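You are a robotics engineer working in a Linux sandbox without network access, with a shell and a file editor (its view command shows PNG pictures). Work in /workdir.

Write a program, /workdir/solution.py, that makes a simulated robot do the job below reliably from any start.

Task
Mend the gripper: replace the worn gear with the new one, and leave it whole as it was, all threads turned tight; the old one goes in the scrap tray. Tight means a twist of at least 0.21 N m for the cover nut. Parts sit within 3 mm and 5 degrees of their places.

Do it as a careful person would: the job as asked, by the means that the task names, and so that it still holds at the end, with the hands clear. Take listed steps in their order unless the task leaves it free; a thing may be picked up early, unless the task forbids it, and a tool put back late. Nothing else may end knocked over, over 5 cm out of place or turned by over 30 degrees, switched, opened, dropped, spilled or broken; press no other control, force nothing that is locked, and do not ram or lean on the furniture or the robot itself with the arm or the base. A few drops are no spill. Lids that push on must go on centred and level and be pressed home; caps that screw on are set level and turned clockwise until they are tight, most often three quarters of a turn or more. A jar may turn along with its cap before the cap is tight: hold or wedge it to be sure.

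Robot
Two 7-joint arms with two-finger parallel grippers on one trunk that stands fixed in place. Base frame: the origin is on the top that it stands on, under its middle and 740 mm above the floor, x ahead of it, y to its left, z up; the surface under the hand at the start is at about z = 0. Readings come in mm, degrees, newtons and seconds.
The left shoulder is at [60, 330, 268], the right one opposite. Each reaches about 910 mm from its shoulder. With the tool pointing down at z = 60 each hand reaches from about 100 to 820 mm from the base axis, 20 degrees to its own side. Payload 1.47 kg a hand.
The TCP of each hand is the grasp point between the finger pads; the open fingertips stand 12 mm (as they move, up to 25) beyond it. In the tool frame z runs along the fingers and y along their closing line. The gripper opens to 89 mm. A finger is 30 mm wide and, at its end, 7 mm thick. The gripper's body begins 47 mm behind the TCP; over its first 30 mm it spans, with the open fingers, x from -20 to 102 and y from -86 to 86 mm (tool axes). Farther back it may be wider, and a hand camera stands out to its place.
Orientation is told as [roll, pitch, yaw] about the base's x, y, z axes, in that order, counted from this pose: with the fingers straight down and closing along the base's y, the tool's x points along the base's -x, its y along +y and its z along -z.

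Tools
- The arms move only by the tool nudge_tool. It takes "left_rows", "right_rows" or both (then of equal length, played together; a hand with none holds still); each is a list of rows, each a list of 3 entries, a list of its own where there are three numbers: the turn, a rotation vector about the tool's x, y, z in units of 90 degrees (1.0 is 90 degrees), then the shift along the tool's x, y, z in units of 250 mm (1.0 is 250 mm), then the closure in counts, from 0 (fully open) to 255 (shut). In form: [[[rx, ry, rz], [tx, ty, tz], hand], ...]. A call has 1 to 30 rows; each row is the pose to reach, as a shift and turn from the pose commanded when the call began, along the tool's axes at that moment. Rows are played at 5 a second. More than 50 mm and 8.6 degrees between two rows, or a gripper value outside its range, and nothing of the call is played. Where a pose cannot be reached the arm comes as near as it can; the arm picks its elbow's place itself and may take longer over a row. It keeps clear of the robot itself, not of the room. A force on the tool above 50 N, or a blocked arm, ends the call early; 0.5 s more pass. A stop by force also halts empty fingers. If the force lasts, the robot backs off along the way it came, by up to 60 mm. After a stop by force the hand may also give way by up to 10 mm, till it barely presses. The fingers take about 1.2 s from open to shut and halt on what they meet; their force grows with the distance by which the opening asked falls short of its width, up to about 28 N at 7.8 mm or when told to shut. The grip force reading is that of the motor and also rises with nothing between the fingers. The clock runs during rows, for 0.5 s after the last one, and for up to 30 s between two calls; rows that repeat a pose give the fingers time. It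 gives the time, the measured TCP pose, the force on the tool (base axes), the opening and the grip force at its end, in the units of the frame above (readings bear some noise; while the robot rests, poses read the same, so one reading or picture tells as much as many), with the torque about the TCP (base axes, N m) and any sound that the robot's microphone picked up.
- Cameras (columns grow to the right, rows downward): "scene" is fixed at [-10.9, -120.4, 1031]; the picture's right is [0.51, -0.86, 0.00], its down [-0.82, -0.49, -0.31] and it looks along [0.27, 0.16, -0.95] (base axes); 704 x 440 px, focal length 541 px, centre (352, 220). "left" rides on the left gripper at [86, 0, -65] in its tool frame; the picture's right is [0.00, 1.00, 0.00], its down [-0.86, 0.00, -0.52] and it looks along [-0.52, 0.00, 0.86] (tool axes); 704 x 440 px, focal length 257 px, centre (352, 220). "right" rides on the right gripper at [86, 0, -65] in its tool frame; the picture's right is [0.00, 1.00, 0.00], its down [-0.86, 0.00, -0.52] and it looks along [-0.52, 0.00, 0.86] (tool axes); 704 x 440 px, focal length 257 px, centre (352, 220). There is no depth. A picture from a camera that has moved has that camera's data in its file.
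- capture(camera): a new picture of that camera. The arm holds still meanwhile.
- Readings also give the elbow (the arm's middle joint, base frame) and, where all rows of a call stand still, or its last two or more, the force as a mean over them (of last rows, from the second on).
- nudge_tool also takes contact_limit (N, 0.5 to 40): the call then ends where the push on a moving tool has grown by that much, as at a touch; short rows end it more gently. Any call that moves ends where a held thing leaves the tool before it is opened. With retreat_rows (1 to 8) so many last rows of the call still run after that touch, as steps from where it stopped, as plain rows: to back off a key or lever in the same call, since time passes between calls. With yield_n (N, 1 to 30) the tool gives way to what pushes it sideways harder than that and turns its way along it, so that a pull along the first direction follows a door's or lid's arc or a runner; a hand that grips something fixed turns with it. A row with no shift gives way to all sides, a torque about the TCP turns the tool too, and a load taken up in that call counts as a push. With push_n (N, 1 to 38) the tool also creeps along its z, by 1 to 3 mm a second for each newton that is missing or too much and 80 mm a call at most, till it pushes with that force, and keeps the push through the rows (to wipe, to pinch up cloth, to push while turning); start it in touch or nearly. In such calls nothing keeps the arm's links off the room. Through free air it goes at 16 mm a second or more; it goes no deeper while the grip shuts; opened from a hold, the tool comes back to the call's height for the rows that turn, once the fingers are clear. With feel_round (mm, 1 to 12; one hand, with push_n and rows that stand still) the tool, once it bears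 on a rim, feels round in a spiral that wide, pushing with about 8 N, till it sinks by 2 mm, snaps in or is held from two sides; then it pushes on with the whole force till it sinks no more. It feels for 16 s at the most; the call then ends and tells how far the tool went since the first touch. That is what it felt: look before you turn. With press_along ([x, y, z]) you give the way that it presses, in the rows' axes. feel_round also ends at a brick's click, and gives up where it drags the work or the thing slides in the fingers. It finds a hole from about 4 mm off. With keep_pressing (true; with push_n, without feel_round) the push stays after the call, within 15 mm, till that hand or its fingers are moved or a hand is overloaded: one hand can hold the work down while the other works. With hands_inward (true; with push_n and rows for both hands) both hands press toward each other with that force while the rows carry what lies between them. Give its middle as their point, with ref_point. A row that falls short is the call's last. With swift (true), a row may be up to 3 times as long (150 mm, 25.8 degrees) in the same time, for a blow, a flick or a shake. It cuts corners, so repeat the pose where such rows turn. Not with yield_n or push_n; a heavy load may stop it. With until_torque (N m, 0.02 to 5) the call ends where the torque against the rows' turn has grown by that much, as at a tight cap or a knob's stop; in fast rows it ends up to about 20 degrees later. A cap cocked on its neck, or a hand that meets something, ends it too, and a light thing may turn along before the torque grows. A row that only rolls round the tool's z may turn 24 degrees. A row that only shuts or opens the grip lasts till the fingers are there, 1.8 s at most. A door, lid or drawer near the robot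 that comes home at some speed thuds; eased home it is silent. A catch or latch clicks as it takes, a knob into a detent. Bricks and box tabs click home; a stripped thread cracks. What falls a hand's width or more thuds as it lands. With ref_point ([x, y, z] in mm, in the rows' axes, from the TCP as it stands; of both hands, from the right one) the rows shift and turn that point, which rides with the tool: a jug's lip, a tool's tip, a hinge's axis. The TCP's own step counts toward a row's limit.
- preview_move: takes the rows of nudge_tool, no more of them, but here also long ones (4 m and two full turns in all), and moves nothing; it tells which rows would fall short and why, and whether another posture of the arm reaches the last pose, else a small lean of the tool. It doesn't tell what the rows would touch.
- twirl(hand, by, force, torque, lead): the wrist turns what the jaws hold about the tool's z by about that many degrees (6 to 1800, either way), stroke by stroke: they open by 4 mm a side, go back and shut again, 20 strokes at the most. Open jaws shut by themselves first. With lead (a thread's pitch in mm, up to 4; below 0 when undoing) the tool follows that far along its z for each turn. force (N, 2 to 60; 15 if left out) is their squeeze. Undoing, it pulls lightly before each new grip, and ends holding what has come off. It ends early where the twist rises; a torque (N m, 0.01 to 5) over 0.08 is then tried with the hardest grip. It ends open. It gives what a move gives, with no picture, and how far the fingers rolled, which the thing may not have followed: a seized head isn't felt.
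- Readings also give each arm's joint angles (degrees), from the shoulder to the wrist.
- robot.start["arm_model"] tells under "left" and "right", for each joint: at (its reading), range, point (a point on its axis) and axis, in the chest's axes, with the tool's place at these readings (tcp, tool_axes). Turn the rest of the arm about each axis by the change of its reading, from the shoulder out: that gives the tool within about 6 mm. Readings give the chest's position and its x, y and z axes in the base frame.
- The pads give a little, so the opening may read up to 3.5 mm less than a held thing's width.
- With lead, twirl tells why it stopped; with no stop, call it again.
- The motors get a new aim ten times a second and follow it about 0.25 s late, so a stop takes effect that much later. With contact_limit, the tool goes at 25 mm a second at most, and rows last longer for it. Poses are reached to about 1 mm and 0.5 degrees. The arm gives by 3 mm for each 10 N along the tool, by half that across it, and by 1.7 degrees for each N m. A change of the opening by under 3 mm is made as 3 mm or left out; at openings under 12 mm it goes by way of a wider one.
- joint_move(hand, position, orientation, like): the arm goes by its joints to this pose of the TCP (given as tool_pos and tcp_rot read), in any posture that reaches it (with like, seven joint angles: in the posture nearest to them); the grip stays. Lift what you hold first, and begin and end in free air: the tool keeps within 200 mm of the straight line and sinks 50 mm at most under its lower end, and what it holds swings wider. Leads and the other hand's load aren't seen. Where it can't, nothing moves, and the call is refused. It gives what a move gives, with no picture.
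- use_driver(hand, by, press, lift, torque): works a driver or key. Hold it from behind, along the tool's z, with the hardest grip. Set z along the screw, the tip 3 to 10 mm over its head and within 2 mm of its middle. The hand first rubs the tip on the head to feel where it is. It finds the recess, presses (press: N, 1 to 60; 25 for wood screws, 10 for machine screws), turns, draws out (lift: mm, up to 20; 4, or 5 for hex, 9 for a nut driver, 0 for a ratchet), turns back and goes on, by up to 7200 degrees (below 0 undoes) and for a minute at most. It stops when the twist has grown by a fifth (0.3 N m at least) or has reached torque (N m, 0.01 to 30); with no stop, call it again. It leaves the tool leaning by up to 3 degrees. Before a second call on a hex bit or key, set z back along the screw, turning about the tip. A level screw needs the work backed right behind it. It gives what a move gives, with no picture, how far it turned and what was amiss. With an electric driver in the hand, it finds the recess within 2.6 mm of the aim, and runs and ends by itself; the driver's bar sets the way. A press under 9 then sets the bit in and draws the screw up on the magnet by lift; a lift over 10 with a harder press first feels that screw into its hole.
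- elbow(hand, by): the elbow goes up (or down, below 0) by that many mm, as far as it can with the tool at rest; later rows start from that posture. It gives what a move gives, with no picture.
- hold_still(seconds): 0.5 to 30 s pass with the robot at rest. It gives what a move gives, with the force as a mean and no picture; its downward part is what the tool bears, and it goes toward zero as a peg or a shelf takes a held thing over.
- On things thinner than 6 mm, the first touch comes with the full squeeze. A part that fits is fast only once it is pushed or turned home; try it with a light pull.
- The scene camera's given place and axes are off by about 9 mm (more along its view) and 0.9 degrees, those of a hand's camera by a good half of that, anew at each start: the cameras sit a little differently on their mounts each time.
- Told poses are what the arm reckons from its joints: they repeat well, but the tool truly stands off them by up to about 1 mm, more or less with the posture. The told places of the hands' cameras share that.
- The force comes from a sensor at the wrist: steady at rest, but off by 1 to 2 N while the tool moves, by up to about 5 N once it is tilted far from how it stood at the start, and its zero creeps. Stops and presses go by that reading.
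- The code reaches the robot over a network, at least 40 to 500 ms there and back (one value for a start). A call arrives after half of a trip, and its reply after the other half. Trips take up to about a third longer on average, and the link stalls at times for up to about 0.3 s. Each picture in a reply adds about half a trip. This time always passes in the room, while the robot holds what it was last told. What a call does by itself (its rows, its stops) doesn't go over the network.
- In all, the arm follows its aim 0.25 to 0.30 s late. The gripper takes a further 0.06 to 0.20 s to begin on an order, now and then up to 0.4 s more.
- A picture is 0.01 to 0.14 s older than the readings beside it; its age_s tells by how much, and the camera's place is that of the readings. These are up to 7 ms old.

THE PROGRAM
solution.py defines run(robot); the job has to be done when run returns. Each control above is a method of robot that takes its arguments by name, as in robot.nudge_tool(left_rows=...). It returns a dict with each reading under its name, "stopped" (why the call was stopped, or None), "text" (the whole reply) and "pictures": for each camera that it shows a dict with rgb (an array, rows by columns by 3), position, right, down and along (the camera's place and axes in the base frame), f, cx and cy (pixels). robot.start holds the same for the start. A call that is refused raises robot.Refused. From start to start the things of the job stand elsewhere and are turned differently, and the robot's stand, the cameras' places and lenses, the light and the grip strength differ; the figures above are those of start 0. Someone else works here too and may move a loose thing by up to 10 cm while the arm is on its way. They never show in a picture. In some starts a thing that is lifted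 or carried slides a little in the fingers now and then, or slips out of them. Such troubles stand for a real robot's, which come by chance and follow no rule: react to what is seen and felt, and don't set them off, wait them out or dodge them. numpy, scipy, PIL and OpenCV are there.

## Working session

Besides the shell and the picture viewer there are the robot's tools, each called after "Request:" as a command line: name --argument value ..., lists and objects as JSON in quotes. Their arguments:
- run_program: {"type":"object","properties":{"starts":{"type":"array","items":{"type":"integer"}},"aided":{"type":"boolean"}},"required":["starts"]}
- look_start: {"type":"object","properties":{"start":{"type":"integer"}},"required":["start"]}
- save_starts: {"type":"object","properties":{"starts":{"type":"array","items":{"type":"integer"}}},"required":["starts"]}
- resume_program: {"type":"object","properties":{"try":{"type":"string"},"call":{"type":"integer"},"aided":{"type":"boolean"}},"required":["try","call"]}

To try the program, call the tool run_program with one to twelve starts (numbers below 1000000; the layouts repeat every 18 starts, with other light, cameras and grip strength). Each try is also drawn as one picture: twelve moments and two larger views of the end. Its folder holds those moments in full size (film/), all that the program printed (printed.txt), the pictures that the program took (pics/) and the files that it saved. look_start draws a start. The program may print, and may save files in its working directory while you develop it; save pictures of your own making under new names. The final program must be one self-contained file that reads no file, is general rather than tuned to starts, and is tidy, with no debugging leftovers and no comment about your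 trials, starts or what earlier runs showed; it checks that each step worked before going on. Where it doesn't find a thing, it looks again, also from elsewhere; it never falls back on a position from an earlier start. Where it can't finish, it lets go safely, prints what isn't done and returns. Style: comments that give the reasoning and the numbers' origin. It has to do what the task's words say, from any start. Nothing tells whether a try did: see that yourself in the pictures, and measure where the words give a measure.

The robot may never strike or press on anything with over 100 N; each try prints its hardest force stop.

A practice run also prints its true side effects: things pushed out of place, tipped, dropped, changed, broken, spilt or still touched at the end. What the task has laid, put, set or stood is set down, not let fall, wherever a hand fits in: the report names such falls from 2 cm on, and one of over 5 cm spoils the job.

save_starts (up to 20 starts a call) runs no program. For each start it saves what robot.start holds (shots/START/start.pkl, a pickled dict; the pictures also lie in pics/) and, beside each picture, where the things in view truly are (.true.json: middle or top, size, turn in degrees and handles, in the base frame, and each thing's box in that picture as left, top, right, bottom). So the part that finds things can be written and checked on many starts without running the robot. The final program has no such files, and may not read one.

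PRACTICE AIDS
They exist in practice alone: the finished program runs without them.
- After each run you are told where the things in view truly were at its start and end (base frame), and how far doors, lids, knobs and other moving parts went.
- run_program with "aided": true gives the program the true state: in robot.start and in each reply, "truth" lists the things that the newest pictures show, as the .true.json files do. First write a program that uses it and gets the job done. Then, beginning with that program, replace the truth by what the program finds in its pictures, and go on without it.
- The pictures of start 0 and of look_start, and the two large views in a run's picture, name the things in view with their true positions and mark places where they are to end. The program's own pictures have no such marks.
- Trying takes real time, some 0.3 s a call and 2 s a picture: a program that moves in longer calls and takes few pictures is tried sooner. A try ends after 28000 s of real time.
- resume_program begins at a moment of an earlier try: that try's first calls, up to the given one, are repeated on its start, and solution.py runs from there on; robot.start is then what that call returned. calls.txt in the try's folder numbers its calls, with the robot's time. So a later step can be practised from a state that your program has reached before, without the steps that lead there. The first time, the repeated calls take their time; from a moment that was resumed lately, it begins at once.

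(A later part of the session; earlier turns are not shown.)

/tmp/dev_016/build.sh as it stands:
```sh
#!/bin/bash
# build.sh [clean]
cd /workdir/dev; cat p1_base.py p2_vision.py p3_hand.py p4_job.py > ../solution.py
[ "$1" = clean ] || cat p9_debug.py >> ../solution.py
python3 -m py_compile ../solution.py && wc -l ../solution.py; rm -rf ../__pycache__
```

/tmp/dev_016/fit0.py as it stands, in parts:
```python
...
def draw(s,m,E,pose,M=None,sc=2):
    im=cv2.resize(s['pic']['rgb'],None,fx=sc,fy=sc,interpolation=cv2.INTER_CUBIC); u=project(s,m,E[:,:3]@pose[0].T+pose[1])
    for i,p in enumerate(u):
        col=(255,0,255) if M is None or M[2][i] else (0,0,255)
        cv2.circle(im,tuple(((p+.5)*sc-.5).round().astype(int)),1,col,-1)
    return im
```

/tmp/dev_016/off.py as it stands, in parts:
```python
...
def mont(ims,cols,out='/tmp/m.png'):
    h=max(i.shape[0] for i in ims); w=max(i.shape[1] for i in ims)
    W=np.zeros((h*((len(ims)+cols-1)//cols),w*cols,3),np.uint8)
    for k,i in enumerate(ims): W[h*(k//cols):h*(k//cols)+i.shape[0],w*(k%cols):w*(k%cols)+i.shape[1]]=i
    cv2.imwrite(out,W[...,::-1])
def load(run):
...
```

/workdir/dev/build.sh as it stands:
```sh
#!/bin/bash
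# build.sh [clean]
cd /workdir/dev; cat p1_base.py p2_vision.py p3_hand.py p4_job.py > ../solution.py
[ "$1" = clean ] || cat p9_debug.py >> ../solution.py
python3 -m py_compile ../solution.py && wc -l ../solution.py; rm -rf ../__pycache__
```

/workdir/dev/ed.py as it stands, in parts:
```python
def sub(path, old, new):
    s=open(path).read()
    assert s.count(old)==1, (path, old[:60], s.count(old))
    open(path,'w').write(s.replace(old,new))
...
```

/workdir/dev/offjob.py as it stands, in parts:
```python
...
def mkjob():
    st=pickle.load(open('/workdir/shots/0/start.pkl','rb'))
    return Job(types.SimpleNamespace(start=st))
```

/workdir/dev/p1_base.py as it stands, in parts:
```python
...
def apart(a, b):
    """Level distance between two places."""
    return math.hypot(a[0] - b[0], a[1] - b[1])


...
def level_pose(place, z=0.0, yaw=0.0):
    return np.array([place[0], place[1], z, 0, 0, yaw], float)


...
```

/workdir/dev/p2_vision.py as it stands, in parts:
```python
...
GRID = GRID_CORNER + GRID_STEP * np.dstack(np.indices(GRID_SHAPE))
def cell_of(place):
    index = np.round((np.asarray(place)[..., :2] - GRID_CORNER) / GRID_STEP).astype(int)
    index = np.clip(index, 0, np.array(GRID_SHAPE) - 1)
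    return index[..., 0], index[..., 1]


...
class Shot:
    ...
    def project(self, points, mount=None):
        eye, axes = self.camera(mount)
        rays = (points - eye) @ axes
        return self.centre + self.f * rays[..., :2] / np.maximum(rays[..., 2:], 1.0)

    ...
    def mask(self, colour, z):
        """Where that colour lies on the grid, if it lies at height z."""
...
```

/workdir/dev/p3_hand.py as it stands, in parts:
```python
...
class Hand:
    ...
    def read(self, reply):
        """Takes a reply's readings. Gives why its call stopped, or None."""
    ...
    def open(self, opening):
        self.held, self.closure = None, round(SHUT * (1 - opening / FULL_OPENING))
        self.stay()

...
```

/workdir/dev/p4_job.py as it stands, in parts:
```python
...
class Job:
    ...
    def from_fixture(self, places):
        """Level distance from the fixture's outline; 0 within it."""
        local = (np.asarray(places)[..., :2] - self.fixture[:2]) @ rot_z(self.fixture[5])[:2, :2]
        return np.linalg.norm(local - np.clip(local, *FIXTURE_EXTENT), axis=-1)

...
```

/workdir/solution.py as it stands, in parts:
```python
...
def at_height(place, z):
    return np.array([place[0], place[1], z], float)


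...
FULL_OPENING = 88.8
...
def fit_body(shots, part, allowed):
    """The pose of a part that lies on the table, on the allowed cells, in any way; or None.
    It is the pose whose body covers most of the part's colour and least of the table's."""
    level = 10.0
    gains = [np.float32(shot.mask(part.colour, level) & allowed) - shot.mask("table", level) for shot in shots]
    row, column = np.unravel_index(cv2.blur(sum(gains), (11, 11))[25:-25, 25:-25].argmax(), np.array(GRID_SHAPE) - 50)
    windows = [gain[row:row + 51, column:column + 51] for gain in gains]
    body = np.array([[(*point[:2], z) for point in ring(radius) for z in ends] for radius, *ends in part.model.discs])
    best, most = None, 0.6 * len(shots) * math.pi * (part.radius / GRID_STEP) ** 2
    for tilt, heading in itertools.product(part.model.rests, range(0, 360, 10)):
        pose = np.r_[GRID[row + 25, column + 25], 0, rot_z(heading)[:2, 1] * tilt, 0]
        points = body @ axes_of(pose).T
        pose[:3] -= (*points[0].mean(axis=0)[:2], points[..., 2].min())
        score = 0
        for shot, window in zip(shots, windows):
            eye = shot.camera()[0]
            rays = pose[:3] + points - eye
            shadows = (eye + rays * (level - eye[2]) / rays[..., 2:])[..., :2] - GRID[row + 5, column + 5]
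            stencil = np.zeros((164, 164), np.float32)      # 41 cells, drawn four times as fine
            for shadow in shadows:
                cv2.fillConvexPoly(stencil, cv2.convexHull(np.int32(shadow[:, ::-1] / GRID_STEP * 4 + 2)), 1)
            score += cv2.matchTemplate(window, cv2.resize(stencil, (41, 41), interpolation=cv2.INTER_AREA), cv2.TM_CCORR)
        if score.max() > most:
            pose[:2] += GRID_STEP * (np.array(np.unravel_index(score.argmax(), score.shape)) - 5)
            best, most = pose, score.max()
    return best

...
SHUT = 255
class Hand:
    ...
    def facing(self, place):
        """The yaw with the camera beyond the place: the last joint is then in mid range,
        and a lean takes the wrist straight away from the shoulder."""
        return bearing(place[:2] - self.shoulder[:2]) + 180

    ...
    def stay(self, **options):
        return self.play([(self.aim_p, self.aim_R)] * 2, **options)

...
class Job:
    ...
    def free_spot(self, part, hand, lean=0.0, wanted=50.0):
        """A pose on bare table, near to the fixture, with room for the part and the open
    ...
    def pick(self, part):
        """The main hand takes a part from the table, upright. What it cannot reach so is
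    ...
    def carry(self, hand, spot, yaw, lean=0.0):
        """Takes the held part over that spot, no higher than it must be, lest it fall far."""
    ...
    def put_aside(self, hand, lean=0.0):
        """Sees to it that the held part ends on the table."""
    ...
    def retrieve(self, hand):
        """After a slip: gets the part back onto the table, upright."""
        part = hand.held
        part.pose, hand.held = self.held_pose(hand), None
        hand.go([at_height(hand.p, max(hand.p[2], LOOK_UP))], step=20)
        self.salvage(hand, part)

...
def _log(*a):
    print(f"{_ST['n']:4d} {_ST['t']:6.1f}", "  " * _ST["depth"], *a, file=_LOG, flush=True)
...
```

```bash
cd /workdir; sed -n 390,760p dev/p4_job.py
```

```text
        if hand is self.helper:
            self.rest(self.main)
            if not hand.mount.any():
                self.calibrate(hand, PLATE, ((0, 200, -90), (0, 140, 0), (0, 140, 90)))
        if not self.find(hand, part):
            raise GiveUp(f"the {part.name} is out of reach")
        yaw, lean = self.stance(hand, part)
        if self.grip(hand, part, yaw, lean):
            self.put_aside(hand, lean)
        if hand is self.helper:
            self.rest(hand)

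    def lift_out(self, hand):
        """Straight up till the held part is off its pin or studs, and gently: it may bind."""
        rise = self.fixture[2] + hand.held.entry + 6 - self.held_pose(hand)[2]
        if rise > 0 and hand.shift(rise, step=3, contact_limit=15):
            raise GiveUp(f"the {hand.held.name} is stuck")

    def carry(self, hand, spot, yaw, lean=0.0):
        """Takes the held part over that spot, no higher than it must be, lest it fall far."""
        line = self.route(hand, spot, lean)
        over = self.from_fixture(line) < max(hand.held.radius, 30) + 8
        heights = np.where(over[:-1] | over[1:], CARRY_HIGH, CARRY_LOW)
        hand.go([hand.p + (heights[0] - self.held_pose(hand)[2]) * UP], step=15)
        offset = tool_axes(yaw, lean) @ hand.held.in_hand[0]
        way = [at_height(place, z) - offset for *ends, z in zip(line, line[1:], heights) for place in ends]
        hand.go(way, yaw, lean, step=20)

    def lower(self, hand, foot):
        """Down till the held part touches. Gives how far above that height its foot is then."""
        def gap():
            return self.held_pose(hand)[2] - foot
        if gap() < 26 or not hand.shift(14 - gap(), step=5, contact_limit=5):
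            hand.shift(-5 - gap(), step=2, contact_limit=3.5)
        return gap()

    def lay_down(self, hand, lean=0.0):
        """Sets the held part on bare table."""
        part = hand.held
        for _ in range(ATTEMPTS):
            spot = self.free_spot(part, hand, lean)
            yaws = hand.facing(spot) + np.array([0] if lean else range(-90, 91, 15))
            if part.oblong:
                yaws = hand.yaw + spot[5] - self.held_pose(hand)[5] + np.array([0, 180])
            self.carry(hand, spot, self.roomiest(hand, part, spot, yaws), lean)
            if self.lower(hand, 0) < 13:        # it may have slid down by the fingers' overlap
                pose = self.held_pose(hand)
                part.pose = level_pose(pose, 0, pose[5])
                self.let_go(hand, part)
                return
            self.table[np.linalg.norm(GRID - spot[:2], axis=2) < part.radius + 20] = False     # taken since
        raise GiveUp(f"the {part.name} finds no bare table")

    def put_aside(self, hand, lean=0.0):
        """Sees to it that the held part ends on the table."""
        try:
            if self.from_fixture(hand.p) == 0:
                self.lift_out(hand)
            self.lay_down(hand, lean)
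        except Dropped:
            self.retrieve(hand)

    def retrieve(self, hand):
        """After a slip: gets the part back onto the table, upright."""
        part = hand.held
        part.pose, hand.held = self.held_pose(hand), None
        hand.go([at_height(hand.p, max(hand.p[2], LOOK_UP))], step=20)
        self.salvage(hand, part)

    def salvage(self, hand, part):
        for _ in range(2 * ATTEMPTS):
            hand.open(FULL_OPENING)
            expected, part.pose = part.pose, self.hunt(hand, part)
            height, tilt = part.pose[2], tilt_of(part.pose)
            if tilt < 6 and (height < 2.5 or part is self.worn and self.within_tray(part.pose)):
                part.pose = level_pose(part.pose, 0, part.pose[5])
                return
            if apart(part.pose, expected) > 70:         # too far off to be measured well
                continue
            if tilt > 25 and part.model.discs:
                self.tip_up(hand, part)
                continue
            yaw, lean = self.stance(hand, part)
            hand.travel(at_height(part.pose, height + LOOK_UP - 20), yaw, lean)
            if self.grip(hand, part, yaw, lean):
                self.put_aside(hand, lean)
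                return
        raise GiveUp(f"the fallen {part.name} cannot be set upright")

    def tip_up(self, hand, part):
        """Takes a tumbled part by its rim and sets it down with the hand swung over. The
        gripper's body clears the table from 20 degrees on the camera's side to 60 on the other;
        that swing topples the part at least into its next resting tilt."""
        axis, tilt = axes_of(part.pose)[:, 2], tilt_of(part.pose)
        radius, foot, top = part.model.discs[0]
        middle = part.pose[:3] + axis * (foot + top) / 2
        yaw = bearing(axis) + 180 if tilt < 170 else self.stance(hand, part)[0]
        lean = 20 if self.from_fixture(middle + tool_axes(yaw) @ (100, 0, 0)) > 25 else 0
        # For gripping and carrying it counts as an upright lump as wide as that rim.
        lump = copy(part)
        lump.pose, lump.width = level_pose(middle), 2 * radius
        lump.grip_height = max(middle[2] - 7, 2) + tip_reach(lump.width)
        hand.travel(at_height(middle, middle[2] + LOOK_UP - 20), yaw, lean)
        if not self.grip(hand, lump, yaw, lean):
            return
        part.pose = None
        with suppress(Dropped):
            # The hand swings across the arm's direction, which keeps the wrist in mid range.
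            spot, headroom = self.free_spot(lump, hand, wanted=140), self.headroom()
            yaws = hand.facing(spot) + np.array([-90, 90])
            wrists = np.array([spot[:3] - TOOL_LENGTH * tool_axes(yaw, -60)[:, 2] for yaw in yaws])
            yaw = yaws[np.minimum(headroom[cell_of(wrists)], self.from_fixture(wrists)).argmax()]
            self.carry(hand, spot, yaw, lean)
            lean = max(lean - tilt, -60)
            hand.follow([at_height(spot, 45) - tip_reach(lump.width) * tool_axes(yaw, lean)[:, 2]], yaw, lean, contact_limit=10)
            hand.shift(-45, step=2, contact_limit=4)
        part.pose = level_pose(hand.p + tip_reach(lump.width) * hand.R[:, 2])
        self.let_go(hand, lump)

    def within_tray(self, pose):
        return self.tray.distance(pose) == 0 and pose[2] < TRAY_FLOOR + 3

    def take_hold(self, part):
        """Grips the cover or a gear where it sits in the gripper."""
        hand = self.main
        for _ in range(ATTEMPTS):
            part.pose = self.home(part)
            hand.travel(at_height(part.pose, part.seat + LOOK_UP - 20), hand.facing(part.pose))
            if self.grip(hand, part, hand.facing(part.pose)):
                return
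        raise GiveUp(f"the {part.name} cannot be gripped")

    def insert(self, seat, turn):
        """Slides the held part over its pin or studs. Gives whether it went down to the seat."""
        hand = self.main
        part = hand.held
        target = self.on_fixture(part.y, seat, turn)

        def hand_yaw():
            """Near the middle of the wrist's range; the cover goes back the same way round."""
            facing = hand.facing(target)
            if part.period is None:
                return facing
            fitting = wrap(hand.yaw + target[5] - self.held_pose(hand)[5] - facing)
            return facing + (fitting if part.oblong and abs(fitting) < ROLL_RANGE else wrap(fitting, part.period))
        self.carry(hand, target, hand_yaw())
        shot = Shot(hand)
        if not self.sits_in_hand(shot):
            return False
        # The arm's own error changes with its posture, so the fixture is measured from this one.
        held = self.held_pose(hand)
        shot.screens.append((held[:3], axes_of(held), np.array([[(*(-part.size / 2), 0), (*(part.size / 2), part.height)]])))
        seen, _, support = fit([shot], PLATE, self.fixture, (0.5, 0.5, 0, 0, 0, 0.2))
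        if support > 0.85:
            target[:2] = (seen[:3] + axes_of(seen) @ (0, part.y, 0))[:2]
        yaw = hand_yaw()
        # The play is half a millimetre. The joints stick on small moves, so the last errors
        # are taken out while the hand sinks.
        for gap in (8, 5, 2.5):
            place = at_height(target, self.fixture[2] + part.entry + gap) - tool_axes(yaw) @ part.in_hand[0]
            if hand.follow([place], yaw, 0.0, step=3, contact_limit=5):
                break
        if self.lower(hand, target[2]) > 2:
            hand.stay(push_n=6, feel_round=3)
        return self.held_pose(hand)[2] - target[2] < 2

    def set_in(self, part, seat, turn=0.0):
        """Takes a part from the table into the gripper; the fingers stay on it. If it has slid
        in the fingers or does not go in, it is laid down and gripped anew."""
        for _ in range(ATTEMPTS):
            try:
                self.pick(part)
                if self.insert(seat, turn):
                    part.pose = self.on_fixture(part.y, seat, turn)
                    return
                self.put_aside(self.main)
            except Dropped:
                self.retrieve(self.main)
        raise GiveUp(f"the {part.name} does not go into its place")

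    # ------------------------------------------------------------------------ the steps

    def centre_on_nut(self, nut, foot):
        hand = self.main
        place = self.on_fixture(nut.y, foot + nut.grip_height)[:3]
        hand.go([place], hand.facing(place), 0.0, step=3)

    def pull_off(self, nut):
        """Tries the nut with a light pull. Gives whether it came off its thread."""
        hand = self.main
        hand.shut()
        if hand.shift(7, step=2, contact_limit=10):
            hand.open(nut.width + 15)
            self.centre_on_nut(nut, THREAD_START)
            return False
        return True

    def unscrew(self, nut):
        hand = self.main
        nut.pose = self.home(nut)
        hand.travel(at_height(nut.pose, NUT_SEAT + LOOK_UP - 20), hand.facing(nut.pose))
        if not self.reach_for(hand, nut, hand.facing(nut.pose)):
            raise GiveUp(f"the fingers do not get round the {nut.name}")
        turned = 0.0
        for _ in range(10):             # a call makes over two of the thread's six turns
            left = float(np.clip(THREAD_TURN + 180 - turned, 360, 1800))
            stopped, rolled = hand.twirl(by=-left, force=40, lead=-THREAD_PITCH)
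            turned += rolled
            if "still held" in stopped:
                break
            self.centre_on_nut(nut, min(NUT_SEAT + THREAD_PITCH * turned / 360, THREAD_START))
            if turned > THREAD_TURN and self.pull_off(nut):
                break
        else:
            raise GiveUp(f"the {nut.name} does not come off")
        self.note_grip(hand, nut, level_pose(hand.p, hand.p[2] - nut.grip_height))
        self.put_aside(hand)

    def take_off(self, part):
        self.take_hold(part)
        self.put_aside(self.main)

    def lies_in_tray(self):
        """Whether a look from above shows the worn gear within the tray's rim."""
        hand = self.main
        hand.open(FULL_OPENING)
        if not self.find(hand, self.tray):
            raise GiveUp("the tray is out of reach")
        brown = Shot(hand).mask(self.worn.colour, TRAY_FLOOR + self.worn.height)
        area = brown[self.tray.distance(GRID) == 0].sum() * GRID_STEP ** 2
        return area > math.pi * self.worn.radius ** 2 / 2

    def scrap_worn_gear(self):
        hand = self.main
        self.take_hold(self.worn)
        for _ in range(ATTEMPTS):
            try:
                if hand.held:
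                    self.lift_out(hand)
                else:
                    self.pick(self.worn)
                self.carry(hand, self.tray.pose, *self.stance(hand, self.tray))
                if not self.find(hand, self.tray):
                    raise GiveUp("the tray is out of reach")
                self.carry(hand, self.tray.pose, *self.stance(hand, self.tray))
                if self.lower(hand, TRAY_FLOOR) > 13:
                    self.put_aside(hand)
                    continue
                self.worn.pose = level_pose(self.held_pose(hand))
                self.let_go(hand, self.worn)
            except Dropped:
                self.retrieve(hand)
            if self.lies_in_tray():
                return
        raise GiveUp("the worn gear does not get into the tray")

    def mesh_phase(self):
        """How far the gear must be turned to suit the racks, told by where the jaws stand."""
        hand = self.main
        hand.travel(at_height(self.fixture, 170), self.fixture[5] - hand.sign * 90)
        shot, shifts = Shot(hand), []
        for jaw in JAWS:
            start = self.on_fixture(jaw, 0)
            pose, _, support = fit([shot], JAW, start, (4, 4, 0, 0, 0, 0), (8, 4, 2, 1.5))
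            shifts.append(rot_z(start[5])[:, 1] @ (pose - start)[:3] if support > 0.5 else 0.0)
        return math.degrees((shifts[1] - shifts[0]) / 2 / PITCH_RADIUS)

    def install(self, part):
        """Puts in the new gear or the cover."""
        for _ in range(3):
            self.set_in(part, part.seat, self.mesh_phase() if part is self.new else 0.0)
            self.let_go(self.main, part)
            if self.sits_home(part):
                return
            self.take_off(part)
        raise GiveUp(f"the {part.name} does not sit in its place")

    def set_jaws(self):
        """If the racks have been pushed along, the gear drives them back."""
        hand = self.main
        for _ in range(3):
            phase = self.mesh_phase()
            if abs(math.radians(phase)) * PITCH_RADIUS < 1.5:       # half of the 3 mm allowed
                return
            self.take_hold(self.new)
            hand.follow([hand.aim_p], hand.yaw - phase, until_torque=0.15)
            self.new.pose = self.home(self.new)
            self.let_go(hand, self.new)
        raise GiveUp("the jaws do not go back to their places")

    def tighten(self, nut):
        """Turns the nut down its stud. It counts as tight once the wrist has felt the twist
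        twice running: a grip that has crept off the middle can feign it."""
        turned, felt = 0.0, False
        for _ in range(10):
            stopped, rolled = self.main.twirl(by=1800, force=30, lead=THREAD_PITCH, torque=TIGHT)
            turned += rolled
            self.centre_on_nut(nut, max(THREAD_START - THREAD_PITCH * turned / 360, NUT_SEAT))
            if felt and "torque" in stopped:
                return True
            felt = "torque" in stopped
            if turned > 2 * THREAD_TURN and not felt:       # it has not taken the thread
                break
        return False

    def screw_on(self, nut):
        for _ in range(3):
            self.set_in(nut, THREAD_START)
            tight = self.tighten(nut)
            self.let_go(self.main, nut)
            if tight and self.sits_home(nut):
                nut.pose = self.home(nut)
                return
            self.unscrew(nut)
        raise GiveUp(f"the {nut.name} does not get tight")

    def fetch_new_gear(self):
        """Comes first, so that nothing is taken apart unless the new gear can be had."""
        for _ in range(ATTEMPTS):
            if self.main.reaches(self.new.pose):
                return
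            self.bring_near(self.new)
        raise GiveUp("the new gear cannot be brought within reach")

    def steps(self):
        return [("find the things", self.survey),
                ("fetch the new gear", self.fetch_new_gear),
                *((f"take off the {nut.name}", partial(self.unscrew, nut)) for nut in self.nuts),
                ("take off the cover", partial(self.take_off, self.cover)),
                ("scrap the worn gear", self.scrap_worn_gear),
                ("put in the new gear", partial(self.install, self.new)),
                ("check the jaws", self.set_jaws),
                ("put on the cover", partial(self.install, self.cover)),
                *((f"screw on the {nut.name}", partial(self.screw_on, nut)) for nut in self.nuts)]

    def stand_down(self):
        """Ends with nothing held and the hands clear."""
        for hand in self.hands:
            with suppress(GiveUp, Dropped, hand.robot.Refused):
                if hand.held:
                    self.put_aside(hand)
            with suppress(GiveUp, hand.robot.Refused):
                if hand.p[2] < LOOK_UP + NUT_SEAT:
                    hand.open(min(hand.opening + 15, FULL_OPENING))
                    hand.go([at_height(hand.p, 250)], step=20)


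def run(robot):
    job = Job(robot)
    steps = job.steps()
    try:
        while steps:
            steps[0][1]()
            steps.pop(0)
    except (GiveUp, robot.Refused) as reason:
        print(f"Stopped: {reason}. Not done: {', '.join(name for name, _ in steps)}.")
    job.stand_down()
```

```bash
cd /workdir; cat dev/p9_debug.py dev/ed.py dev/exp_drop.py dev/off.py dev/offjob.py dev/sum.py dev/drops.py dev/lg.sh; cat /tmp/t6.py
```

```text
# ======================= development harness (not part of the final file)
import pickle, traceback, functools, time as _time
np.set_printoptions(precision=2, suppress=True, linewidth=220)
_LOG = open("log.txt", "w"); _REC = []; _ST = {"t": 0, "depth": 0, "n": 0, "truth": None, "ctx": []}
def _log(*a):
    print(f"{_ST['n']:4d} {_ST['t']:6.1f}", "  " * _ST["depth"], *a, file=_LOG, flush=True)
def _fmt(x):
    if isinstance(x, (Hand,)): return x.side
    if isinstance(x, Thing): return x.name
    if isinstance(x, Shot): return f"shot{getattr(x,'n','')}"
    if isinstance(x, Model): return "model"
    if isinstance(x, (float, np.floating)): return f"{x:.2f}"
    if isinstance(x, (tuple, list)): return "(" + ",".join(_fmt(i) for i in x) + ")"
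    return str(x)
class _Spy:
    def __init__(s, robot): s._r = robot; s.start = robot.start; s.Refused = robot.Refused
    def __getattr__(s, name):
        f = getattr(s._r, name)
        def call(**k):
            r = f(**k); _ST["n"] += 1; _ST["t"] = r.get("t", _ST["t"])
            if name == "capture": _ST["truth"] = r.get("truth"); _ST["pic"] = r["pictures"][k["camera"]]; return r
            side = k.get("hand") or ("left" if "left_rows" in k else "right")
            extra = " | ".join(l for l in r["text"].split("\n") if not l.startswith(("left_", "right_", "chest", "t:", "right joints", "left joints", "truth")))
            opts = {a: b for a, b in k.items() if not a.endswith("_rows")}
            _log(f". {name[:5]} {side[0]} {len(k.get(side + '_rows', []))}r {opts or ''} p", r[side + "_tool_pos"], r[side + "_tcp_rot"], "w", r[side + "_gripper_width"],
                 "g", r[side + "_grip_force"], "F", r[side + "_contact_force"], "Tz", r[side + "_wrist_torque"][2], "e", round(r[side + "_elbow"][2]), "q", [round(q) for q in r[side + "_joint angles"]], extra[:260])
            return r
        return call
def _trace(cls, name):
    f = getattr(cls, name)
    @functools.wraps(f)
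    def g(self, *a, **k):
        _log(f"> {name}", _fmt(a), k or ""); _ST["depth"] += 1; _ST["ctx"].append(name)
        try: r = f(self, *a, **k)
        except BaseException as e:
            _ST["depth"] -= 1; _ST["ctx"].pop(); _log(f"! {name}", repr(e)); raise
        _ST["depth"] -= 1; _ST["ctx"].pop()
        if r is not None: _log(f"< {name}", _fmt(r))
        return r
    setattr(cls, name, g)
for _n, _f in list(vars(Job).items()):
    if callable(_f) and _n not in ("__init__", "on_fixture", "from_fixture", "room", "rest_spot", "headroom", "route", "within_tray", "held_pose", "stance", "home", "steps", "roomiest", "look", "measure", "note_grip"): _trace(Job, _n)
_shot_init = Shot.__init__
def _si(self, hand):
    _shot_init(self, hand); self.n = _ST["n"]
    pic = dict(_ST["pic"]); pic.pop("rgb")
    held = hand.held
    _REC.append(dict(n=self.n, side=hand.side, pic=pic, p=hand.p, R=hand.R, w=hand.opening, mount=hand.mount.copy(), tint=hand.table_tint, ctx=list(_ST["ctx"]),
                     cam=(hand.camera_place, hand.camera_axes), truth=_ST["truth"], held=held and (held.name, held.in_hand), fixture=_ST["job"].fixture,
                     poses={t.name: t.pose for t in _ST["job"].things}))
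    if _ST["truth"]:
        _log("  TRUE", "; ".join(f"{t['name']} {t['centre']} z{t['foot_top_z'][0]} y{t['yaw']} t{t['tilt']}" for t in _ST["truth"] if "centre" in t and any(k in t["name"] for k in ("gear", "cover", "tray"))).replace(".0", ""))
Shot.__init__ = _si
_job_init = Job.__init__
def _ji(self, robot): _job_init(self, robot); _ST["job"] = self
Job.__init__ = _ji
_fit = fit
def fit(shots, model, pose, spread, *a, **k):
    r = _fit(shots, model, pose, spread, *a, **k)
    _log("  fit", _fmt(shots), [n for n, m in globals().items() if m is model], r[0], "d", r[0] - pose, f"sup {r[2]:.2f}", r[1] if len(shots) > 1 else "")
    return r
def _wrap(name):
    f = globals()[name]
    def g(*a, **k):
        r = f(*a, **k); _log(" ", name, r); return r
    globals()[name] = g
_wrap("fit_top"); _wrap("fit_body")
_run = run
def run(robot):
    try: _run(_Spy(robot))
    except Exception:
        print(traceback.format_exc()[-900:]); _log(traceback.format_exc())
    pickle.dump(_REC, open("rec.pkl", "wb"))
    print("calls", _ST["n"], "t", _ST["t"])
def sub(path, old, new):
    s=open(path).read()
    assert s.count(old)==1, (path, old[:60], s.count(old))
    open(path,'w').write(s.replace(old,new))
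def between(path, start, end, new):
    s=open(path).read(); i=s.index(start); j=s.index(end,i)
    open(path,'w').write(s[:i]+new+s[j:])
B,V,H,P,D='p1_base.py','p2_vision.py','p3_hand.py','p4_job.py','p9_debug.py'

# ---- experiment: let parts fall on other things, then recover
def _steps(self):
    rng = np.random.default_rng(int(self.hands[0].p[0] * 10))
    def trial(part, where, foot):
        def go():
            hand = self.main
            try:
                self.pick(part)
                spot = where()
                self.carry(hand, spot, hand.facing(spot), hand.lean_for(spot))
                hand.closure = round(SHUT * (1 - (part.width + 8) / FULL_OPENING)); hand.stay()
                _log("DROP", part.name, spot)
                self.retrieve(hand)
                _log("RESULT ok")
            except GiveUp as e:
                _log("RESULT fail", e)
                if hand.held: self.put_aside(hand)
                part.lost = True
        return ("trial", lambda: None if getattr(part, "lost", 0) else go())
    def near(thing, lo, hi):
        return lambda: level_pose(thing.pose[:3] + rot_z(rng.uniform(0, 360)) @ (rng.uniform(lo, hi), 0, 0))
    def fix():
        return level_pose(self.fixture[:3] + rot_z(self.fixture[5]) @ (rng.uniform(-40, 20), rng.uniform(-95, -20), 0))
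    n1, n2 = self.nuts
    return [("s", self.survey), ("f", self.fetch_new_gear), ("u", partial(self.unscrew, n1)), ("u", partial(self.unscrew, n2)),
            ("c", partial(self.take_off, self.cover)),
            trial(n1, near(self.cover, 20, 60), 38), trial(self.new, near(self.cover, 20, 60), 38),
            trial(self.cover, near(n2, 10, 50), 38),
            trial(n1, fix, 84), trial(n2, fix, 84), trial(self.new, fix, 84), trial(self.cover, fix, 84)]
Job.steps = _steps
# offline helpers
import sys,pickle,json,glob,types,time
import numpy as np
src=open('/workdir/dev/p1_base.py').read()+open('/workdir/dev/p2_vision.py').read()
exec(src)
np.set_printoptions(precision=2,suppress=True,linewidth=200)
import math
a_=math.asin(0.517)
class FakeHand:
    def __init__(s,side):
        s.side=side; s.mount=np.zeros(6); s.table_tint=None; s.camera_place=np.array([86.3,0,-64.5])
        s.camera_axes=np.array([[0,1,0],[-math.cos(a_),0,-math.sin(a_)],[-math.sin(a_),0,math.cos(a_)]]).T
def mkshot(h,r):
    h.robot=types.SimpleNamespace(capture=lambda camera:{'pictures':{camera:r['pic']}})
    h.p,h.R,h.opening=r['p'],r['R'],r['w']
    s=Shot(h); s.raw=r['pic']['rgb']; return s
def draw(s,items,sc=2,crop=None):
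    im=cv2.resize(s.raw,None,fx=sc,fy=sc,interpolation=cv2.INTER_CUBIC)
    for model,pose in items:
        e,px,_=s.trace(model,pose)
        for p in px: cv2.circle(im,tuple(((p+.5)*sc-.5).round().astype(int)),1,(255,0,255),-1)
    if crop is not None:
        c=((s.project(np.array(crop[0],float))+.5)*sc).astype(int); h=crop[1]
        im=cv2.getRectSubPix(im,(2*h,2*h),(float(c[0]),float(c[1])))
    return im
def mont(ims,cols,out='/tmp/m.png'):
    h=max(i.shape[0] for i in ims); w=max(i.shape[1] for i in ims)
    W=np.zeros((h*((len(ims)+cols-1)//cols),w*cols,3),np.uint8)
    for k,i in enumerate(ims): W[h*(k//cols):h*(k//cols)+i.shape[0],w*(k%cols):w*(k%cols)+i.shape[1]]=i
    cv2.imwrite(out,W[...,::-1])
def load(run):
    d='/workdir/runs/'+run
    rec=pickle.load(open(d+'/rec.pkl','rb'))
    files=sorted(f for f in glob.glob(d+'/pics/*.png') if '/000_' not in f)
    out=[]
    for r,f in zip(rec,files):
        r['pic']['rgb']=cv2.imread(f)[...,::-1].copy(); r['file']=f
        h=FakeHand(r['side']); h.mount=r['mount']; h.table_tint=r['tint']; h.camera_place,h.camera_axes=r['cam']
        s=mkshot(h,r); s.r=r; out.append(s)
    return out
def true(s,name): return [t for t in (s.r['truth'] or []) if t['name']==name]
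exec(open('/workdir/dev/off.py').read())
exec(open('/workdir/dev/p3_hand.py').read()+open('/workdir/dev/p4_job.py').read())
def mkjob():
    st=pickle.load(open('/workdir/shots/0/start.pkl','rb'))
    return Job(types.SimpleNamespace(start=st))
import sys,re,glob
for d in sorted(glob.glob(f'/workdir/runs/{sys.argv[1]}_*'),key=lambda d:int(d.split('start')[1])):
    L=open(d+'/log.txt').read().split('\n'); tw=[]; ev=[]; g=[]
    for i,l in enumerate(L):
        n=l.split()[0] if l.strip() else ''
        if '. twirl' in l:
            r=re.search(r'rolled: (-?[\d.]+)',l); tw.append(str(int(float(r.group(1))))+('T' if 'rose to' in l else 'H' if 'still held' in l else '?' if 'stopped' in l else ''))
        m=re.search(r' g ([\d.]+) F',l)
        if m: g.append(float(m.group(1)))
        s=l[12:].strip()
        if s.startswith('> retrieve') or s.startswith('> bring_near') or s.startswith('> pull_off') or s.startswith('> hunt'): ev.append(n+':'+s[2:].split()[0])
        if re.match(r'< (grip|sits_home|sits_in_hand|insert|tighten|lies_in_tray|find|pull_off|reach_for) False',s): ev.append(n+':'+s[2:].replace(' ','='))
        if s.startswith('! ') and 'GiveUp' in s and not any('GiveUp' in e for e in ev): ev.append(n+':'+s)
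        if 'fell short' in l or 'short of' in l or 'could not' in l: ev.append(n+':short')
        if 'sound' in l: ev.append(n+':'+l[l.index('sound'):][:30])
    print(d.split('/')[-1],'g',max(g,default=0),' '.join(tw)); print('     ',' '.join(ev))
import sys,re,glob
for d in sorted(glob.glob(f'/workdir/runs/{sys.argv[1]}_*'),key=lambda d:int(d.split('start')[1])):
    L=open(d+'/log.txt').read().split('\n'); print(d.split('/')[-1]); cur=None
    for l in L:
        s=l[12:].strip()
        if s.startswith('DROP'):
            name=s[5:s.index('[')].strip(); cur=[l.split()[0],name]; spot=[float(x) for x in s[s.index('[')+1:-1].split()[:2]]; cur.append(f'at({spot[0]:.0f},{spot[1]:.0f})'); seen=False
        elif cur and s.startswith('TRUE') and not seen:
            key='nut' if 'nut' in name else name
            cur.append('['+'; '.join(x.strip().replace('gripper cover ','').replace('cover nut ','').replace('new gear ','') for x in s[4:].split(';') if key in x and (key!='cover' or 'nut' not in x))+']'); seen=True
        elif cur and s.startswith('< hunt'):
            v=[float(x) for x in s[s.index('[')+1:-1].split()]; cur.append(f'hunt({v[0]:.0f},{v[1]:.0f},z{v[2]:.0f},t{(v[3]**2+v[4]**2)**.5:.0f})')
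        elif cur and re.match(r'< (grip|find)',s): cur.append(s[2:].replace(' ','=')[:6])
        elif cur and s.startswith('RESULT'): print('  ',' '.join(cur),s[7:30]); cur=None
        elif s.startswith('RESULT'): print('   (before drop)',l.split()[0],s)
#!/bin/bash
# lg.sh run from to [width]
awk -v a=$2 -v b=$3 '$1>=a && $1<=b' /workdir/runs/$1/log.txt | sed -E -e "s/\{'hand': '(right|left)', //" -e 's/ +/ /g' -e 's/; the commanded pose.*//' -e 's/the force on the tool changed by as much as was asked/CONTACT/' -e 's/stopped in row ([0-9]+) \((right|left) hand\)/stop@\1/' | cut -c1-${4:-230}
exec(open('/workdir/dev/offjob.py').read())
for run,n0,name,place in [('021_start16',249,'nut',(248,37)),('021_start16',103,'nut',(231,126)),('021_start2',104,'nut',(252,-48)),('021_start14',103,'nut',(246,41)),('021_start14',234,'nut',(384,-37)),('021_start3',84,'nut',(268,-109)),('021_start2',273,'nut',(174,2)),('022_start28',169,'nut',(328,-32)),('021_start14',256,'gear',(359,-3)),('021_start9',258,'gear',(456,-83)),('021_start2',291,'gear',(269,-8)),('021_start16',174,'gear',(217,149)),('021_start9',137,'gear',(175,77)),('020_start8',180,'nut',(281,5)),('021_start9',172,'cover',(213,195)),('021_start16',296,'cover',(372,97))]:
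    S=[s for s in load(run) if s.r['n']>n0][:3]
    job=mkjob(); job.fixture=S[0].r['fixture']; part={'nut':job.nuts[0],'gear':job.new,'cover':job.cover}[name]; part.pose=level_pose(S[0].p)
    twins=[p for k,p in S[0].r['poses'].items() if name in k and p is not None and name!='cover' and apart(p,part.pose)>3]
    t=time.time(); a=fit_top(S,part,twins); t1=time.time()-t
    b=None
    if part.model.discs:
        near,*others=(np.linalg.norm(GRID-p[:2],axis=2) for p in (part.pose,*twins))
        b=fit_body(S,part,(near<170)&(np.min([job.from_fixture(GRID)+20,*others],axis=0)>22))
    tr=[(t['centre'],t['tilt']) for s in S for t in (s.r['truth'] or []) if name in t['name'] and apart(t['centre'],place)<10][:1]
    f=lambda p: None if p is None else f"{(p[:3]+axes_of(p)[:,2]*(8 if name=='nut' else 11)).round()} z{p[2]:.0f} t{tilt_of(p):.0f} h{bearing(axes_of(p)[:,2]):.0f}"
    print(run,name,tr,'top',f(a),'| body',f(b),round(t1,1),round(time.time()-t-t1,1))
```

```bash
cd /workdir; cat > /tmp/t7.py <<'E'
exec(open('/workdir/dev/offjob.py').read())
ims=[]
for run,n0,name,place in [('021_start9',258,'gear',(456,-83)),('021_start2',291,'gear',(269,-8)),('021_start14',256,'gear',(359,-3))]:
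    S=[s for s in load(run) if s.r['n']>n0][:3]
    for s in S:
        print(run,s.r['n'],s.p,s.project(np.array([*place,10.])))
        im=draw(s,[],3,crop=((*place,10),130))
        ims.append(im)
    for s in S:
        m=s.mask('grey',10); t=s.mask('table',10)
        r,c=cell_of(np.array(place,float))
        v=np.dstack([m*255,t*120,m*255]).astype(np.uint8)[r-26:r+26,c-26:c+26]
        ims.append(cv2.resize(v,None,fx=5,fy=5,interpolation=cv2.INTER_NEAREST))
mont(ims,6)
E
python3 /tmp/t7.py
```

```text
021_start9 263 [347.7  42.5 170.2] [480.69 -24.88]
021_start9 265 [347.2  42.8 170.2] [510.76 206.06]
021_start9 267 [347.5  42.6 169.6] [370.57 297.02]
021_start2 296 [256.2  42.7 169.3] [405.68 153.94]
021_start2 298 [255.8  42.8 169.6] [386.04 210.32]
021_start2 300 [255.8  42.9 170.2] [328.18 216.33]
021_start14 261 [357.5  52.7 170.3] [413.24 150.39]
021_start14 263 [357.4  52.9 169.9] [387.88 212.62]
021_start14 265 [357.3  53.1 169.9] [323.   217.62]
```

View /tmp/m.png

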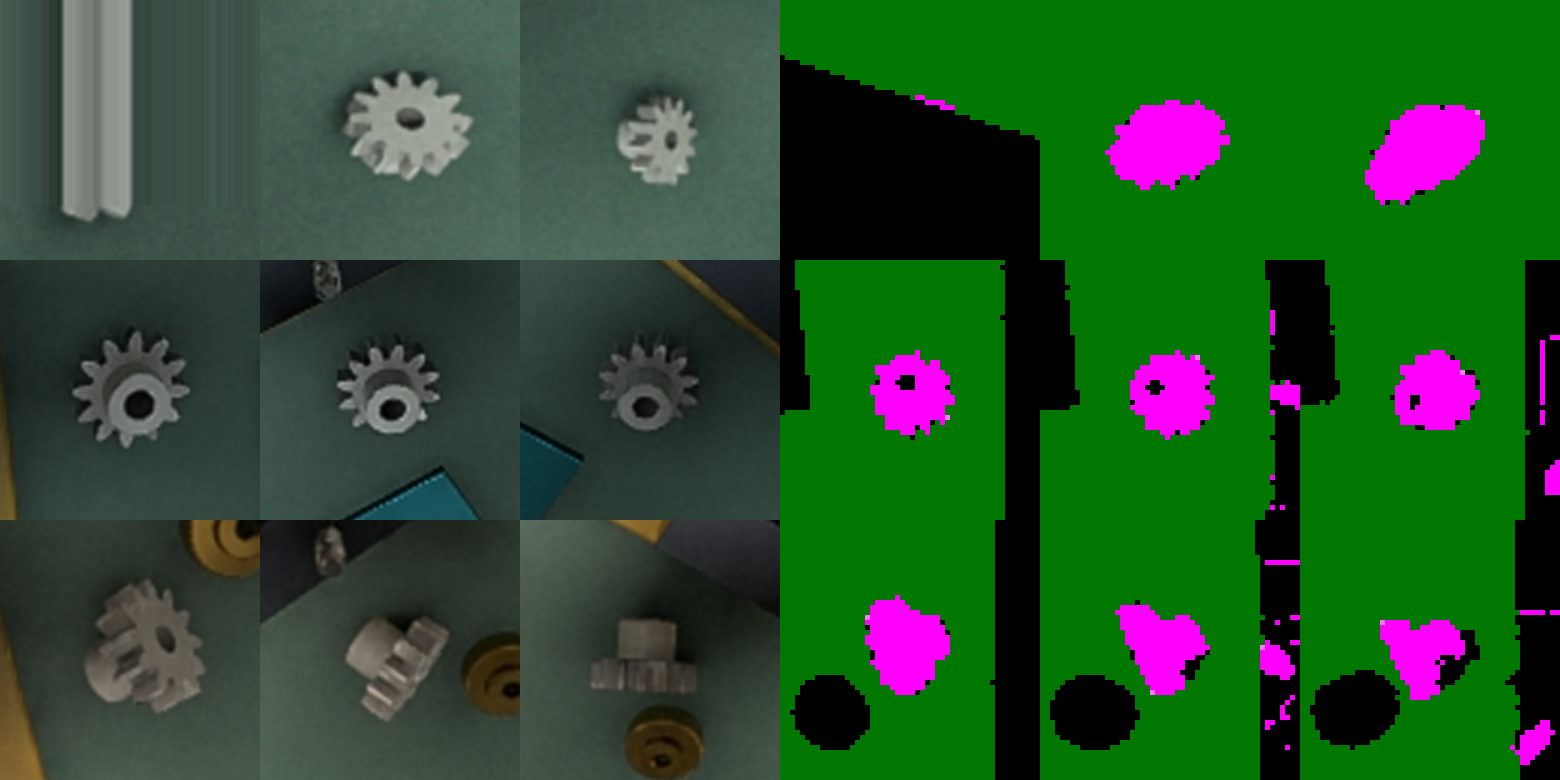

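```bash
cd /workdir; cat > /tmp/t7.py <<'E'
exec(open('/workdir/dev/offjob.py').read())
ims=[]
for run,n0,name,place in [('021_start9',258,'gear',(456,-83)),('021_start2',291,'gear',(269,-8)),('021_start14',256,'gear',(359,-3))]:
    S=[s for s in load(run) if s.r['n']>n0][:3]
    job=mkjob(); job.fixture=S[0].r['fixture']; part=job.new; part.pose=level_pose(S[0].p)
    twins=[p for k,p in S[0].r['poses'].items() if name in k and p is not None and name!='cover' and apart(p,part.pose)>3]
    print(twins, job.fixture)
    near,*others=(np.linalg.norm(GRID-p[:2],axis=2) for p in (part.pose,*twins))
    allowed=(near<170)&(np.min([job.from_fixture(GRID)+20,*others],axis=0)>22)
    gains = [np.float32(shot.mask(part.colour, 10) & allowed) - shot.mask("table", 10) for shot in S]
    b=cv2.blur(sum(gains),(11,11)); r,c=np.unravel_index(b.argmax(),b.shape); print(GRID[r,c],b.max(),b[cell_of(np.array(place,float))])
    r,c=cell_of(part.pose)
    ims.append(cv2.resize(np.dstack([np.uint8((g+1)*127) for g in gains])[r-100:r+100,c-100:c+100],None,fx=2.5,fy=2.5,interpolation=cv2.INTER_NEAREST))
mont(ims,3)
E
python3 /tmp/t7.py
```

```text
[array([375.12, 120.22,  38.97,   0.  ,   0.  ,   0.08])] [375.12 120.22  -0.03   0.     0.     0.08]
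[456. -78.] 1.7024794 1.3305786
[array([274.64, 119.97,  38.99,   0.  ,   0.  ,  -0.06])] [274.64 119.97  -0.01   0.     0.    -0.06]
[268.  -8.] 2.8099174 2.8099174
[array([374.72, 120.03,  39.06,   0.  ,   0.  ,  -0.06])] [374.72 120.03   0.06   0.     0.    -0.06]
[360.  -6.] 2.7520661 2.5950413
```

View /tmp/m.png

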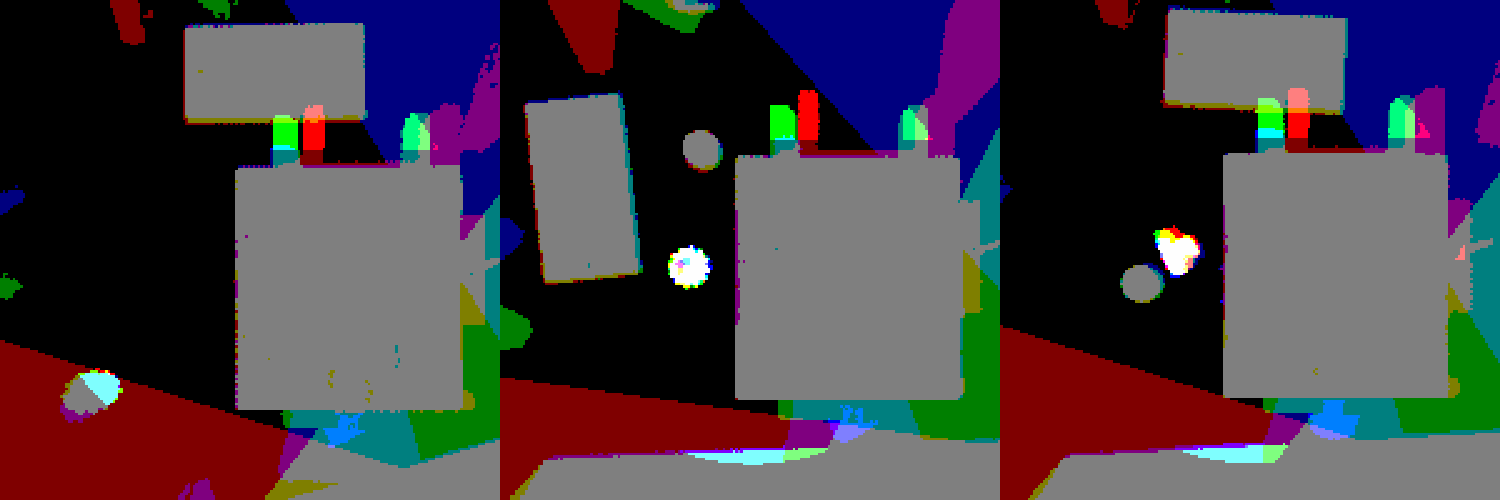

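```bash
cd /workdir; python3 - <<'E'
s=open('/tmp/t6.py').read()
i=s.index("[('021_start16',249"); j=s.index("]:\n",i)
open('/tmp/t8.py','w').write(s[:i]+"[('021_start2',291,'gear',(269,-8)),('021_start16',174,'gear',(217,149)),('021_start9',137,'gear',(175,77))"+s[j:])
E
python3 /tmp/t8.py; grep -n "DROP\|RESULT" runs/021_start2/log.txt
```

```text
021_start2 gear [([269.0, -8.0, 11.0], 0)] top [268.  -8.  11.] z0 t1 h-131 | body None 2.9 0.3
021_start16 gear [([217.0, 149.0, 24.0], 38)] top [216. 149.  25.] z17 t39 h57 | body [216. 144.  11.] z22 t180 h0 3.1 0.3
021_start9 gear [([175.0, 77.0, 24.0], 36)] top [176.  77.  24.] z15 t36 h144 | body [178.  76.  11.] z22 t180 h-170 3.0 0.3
204: 104  563.5  DROP first nut [252.12 -55.42   0.     0.     0.     0.  ]
349: 177  694.9  RESULT ok
370: 186  714.7  DROP new gear [298.89 -51.97   0.     0.     0.     0.  ]
414: 206  749.7  RESULT ok
435: 215  763.7  DROP cover [200.91  -8.26   0.     0.     0.     0.  ]
479: 235  804.2  RESULT ok
500: 244  820.0  DROP first nut [288.17  73.92   0.     0.     0.     0.  ]
540: 264  853.8  RESULT fail the first nut is not to be found
561: 273  870.3  DROP second nut [236.78  53.82   0.     0.     0.     0.  ]
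582: 282  883.9  RESULT ok
603: 291  901.2  DROP new gear [255.86  42.86   0.     0.     0.     0.  ]
624: 300  915.0  RESULT ok
645: 309  932.7  DROP cover [289.37  71.61   0.     0.     0.     0.  ]
691: 330  973.1  RESULT ok
```

```bash
cd /workdir/dev; python3 - <<'E'
exec(open('ed.py').read())
sub(V,"best, most = None, 0.6 * len(shots) * math.pi","best, most = None, 0.45 * len(shots) * math.pi")
E
cat > exp_tumble.py <<'E'

# ---- experiment: tumble parts on bare table, then recover
def _steps(self):
    rng = np.random.default_rng(int(self.hands[0].p[0] * 10))
    def trial(part):
        def go():
            hand = self.main
            try:
                for _ in range(3):
                    try:
                        self.pick(part)
                        spot = self.free_spot(part, hand, wanted=120)
                        yaw = hand.facing(spot) + 90
                        self.carry(hand, spot, yaw)
                        hand.go([at_height(spot, 110)])
                        hand.go([at_height(spot, rng.uniform(70, 110))], yaw, rng.choice([-60, -55, -50]))
                        hand.closure = round(SHUT * (1 - (part.width + 8) / FULL_OPENING)); hand.stay()
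                    except Dropped:
                        pass
                    _log("DROP", part.name, spot)
                    self.retrieve(hand)
                    _log("RESULT ok")
                    break
            except GiveUp as e:
                _log("RESULT fail", e)
                if hand.held: self.put_aside(hand)
                part.lost = True
        return ("trial", lambda: None if getattr(part, "lost", 0) else go())
    n1, n2 = self.nuts
    return [("s", self.survey), ("f", self.fetch_new_gear), trial(self.new), trial(self.new), ("u", partial(self.unscrew, n1)),
            trial(n1), trial(n1), trial(n1)]
Job.steps = _steps
E
./build.sh; cat exp_tumble.py >> ../solution.py
```

```text
1403 ../solution.py
```

Request:
run_program --starts '[0,3,13]' --aided true

```text
start 0: the program ran to its end; ended at 550 s after 193 calls; force stops 0; side effects: none; picture: runs/023_start0/film.png
truly, at the start (base frame, mm): short jaw middle [316.0, 102.0, 46.0], turned -90.0 degrees; long jaw middle [337.0, 137.0, 46.0], turned -90.0 degrees; new gear middle [202.0, 304.0, 11.0], turned -178.0 degrees; gripper cover middle [375.0, 120.0, 60.0], turned -90.0 degrees; cover nut middle [375.0, 182.0, 63.0], turned -90.0 degrees; cover nut middle [375.0, 58.0, 63.0], turned -90.0 degrees; grip scrap top [335.0, -260.0, 4.0], turned -90.0 degrees; gripper leaflet middle [608.0, 202.0, 133.0], turned -84.0 degrees; scrap tray middle [335.0, -260.0, 15.0], turned -90.0 degrees
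truly, at the end (base frame, mm): short jaw middle [316.0, 102.0, 46.0], turned -90.0 degrees; long jaw middle [337.0, 137.0, 46.0], turned -90.0 degrees; new gear middle [186.0, -82.0, 11.0], turned -43.0 degrees; gripper cover middle [375.0, 120.0, 60.0], turned -90.0 degrees; cover nut middle [375.0, 182.0, 63.0], turned -90.0 degrees; cover nut middle [429.0, -70.0, 8.0], turned 172.0 degrees; scrap tray middle [335.0, -260.0, 15.0], turned -90.0 degrees; gripper leaflet middle [608.0, 202.0, 133.0], turned -84.0 degrees
calls 193 t 550.0

start 3: the program ran to its end; ended at 571 s after 180 calls; force stops 0; side effects: none; picture: runs/023_start3/film.png
truly, at the start (base frame, mm): short jaw middle [216.0, 102.0, 46.0], turned -90.0 degrees; long jaw middle [237.0, 137.0, 46.0], turned -90.0 degrees; new gear middle [361.0, 267.0, 11.0], turned -174.0 degrees; gripper cover middle [275.0, 120.0, 60.0], turned -90.0 degrees; cover nut middle [275.0, 182.0, 63.0], turned -90.0 degrees; cover nut middle [275.0, 58.0, 63.0], turned -90.0 degrees; grip scrap top [235.0, -260.0, 4.0], turned -90.0 degrees; gripper leaflet middle [558.0, 19.0, 133.0], turned -88.0 degrees
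truly, at the end (base frame, mm): short jaw middle [216.0, 102.0, 46.0], turned -90.0 degrees; long jaw middle [237.0, 137.0, 46.0], turned -90.0 degrees; new gear middle [339.0, -74.0, 11.0], turned -142.0 degrees; gripper cover middle [275.0, 120.0, 60.0], turned -90.0 degrees; cover nut middle [275.0, 182.0, 63.0], turned -90.0 degrees; cover nut middle [51.0, 2.0, 8.0], turned 40.0 degrees; grip scrap top [235.0, -260.0, 4.0], turned -90.0 degrees; scrap tray middle [235.0, -260.0, 15.0], turned -90.0 degrees; gripper leaflet middle [558.0, 19.0, 133.0], turned -88.0 degrees
calls 180 t 570.2

start 13: the program ran to its end; ended at 1023 s after 309 calls; force stops 0; side effects: none; picture: runs/023_start13/film.png
truly, at the start (base frame, mm): short jaw middle [166.0, 153.0, 46.0], turned -90.0 degrees; long jaw middle [186.0, 187.0, 46.0], turned -90.0 degrees; new gear middle [218.0, 417.0, 11.0], turned 174.0 degrees; gripper cover middle [225.0, 170.0, 60.0], turned -90.0 degrees; cover nut middle [225.0, 232.0, 63.0], turned -90.0 degrees; cover nut middle [225.0, 108.0, 63.0], turned -90.0 degrees; grip scrap top [185.0, -210.0, 4.0], turned -90.0 degrees; gripper leaflet middle [440.0, 273.0, 133.0], turned -81.0 degrees
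truly, at the end (base frame, mm): short jaw middle [166.0, 153.0, 46.0], turned -90.0 degrees; long jaw middle [186.0, 187.0, 46.0], turned -90.0 degrees; new gear middle [291.0, 11.0, 11.0], turned -117.0 degrees; gripper cover middle [225.0, 170.0, 60.0], turned -90.0 degrees; cover nut middle [225.0, 232.0, 63.0], turned -90.0 degrees; cover nut middle [412.0, -84.0, 8.0], turned 59.0 degrees; grip scrap top [185.0, -210.0, 4.0], turned -90.0 degrees; scrap tray middle [185.0, -210.0, 15.0], turned -90.0 degrees; gripper leaflet middle [440.0, 273.0, 133.0], turned -81.0 degrees
calls 309 t 1022.4
```

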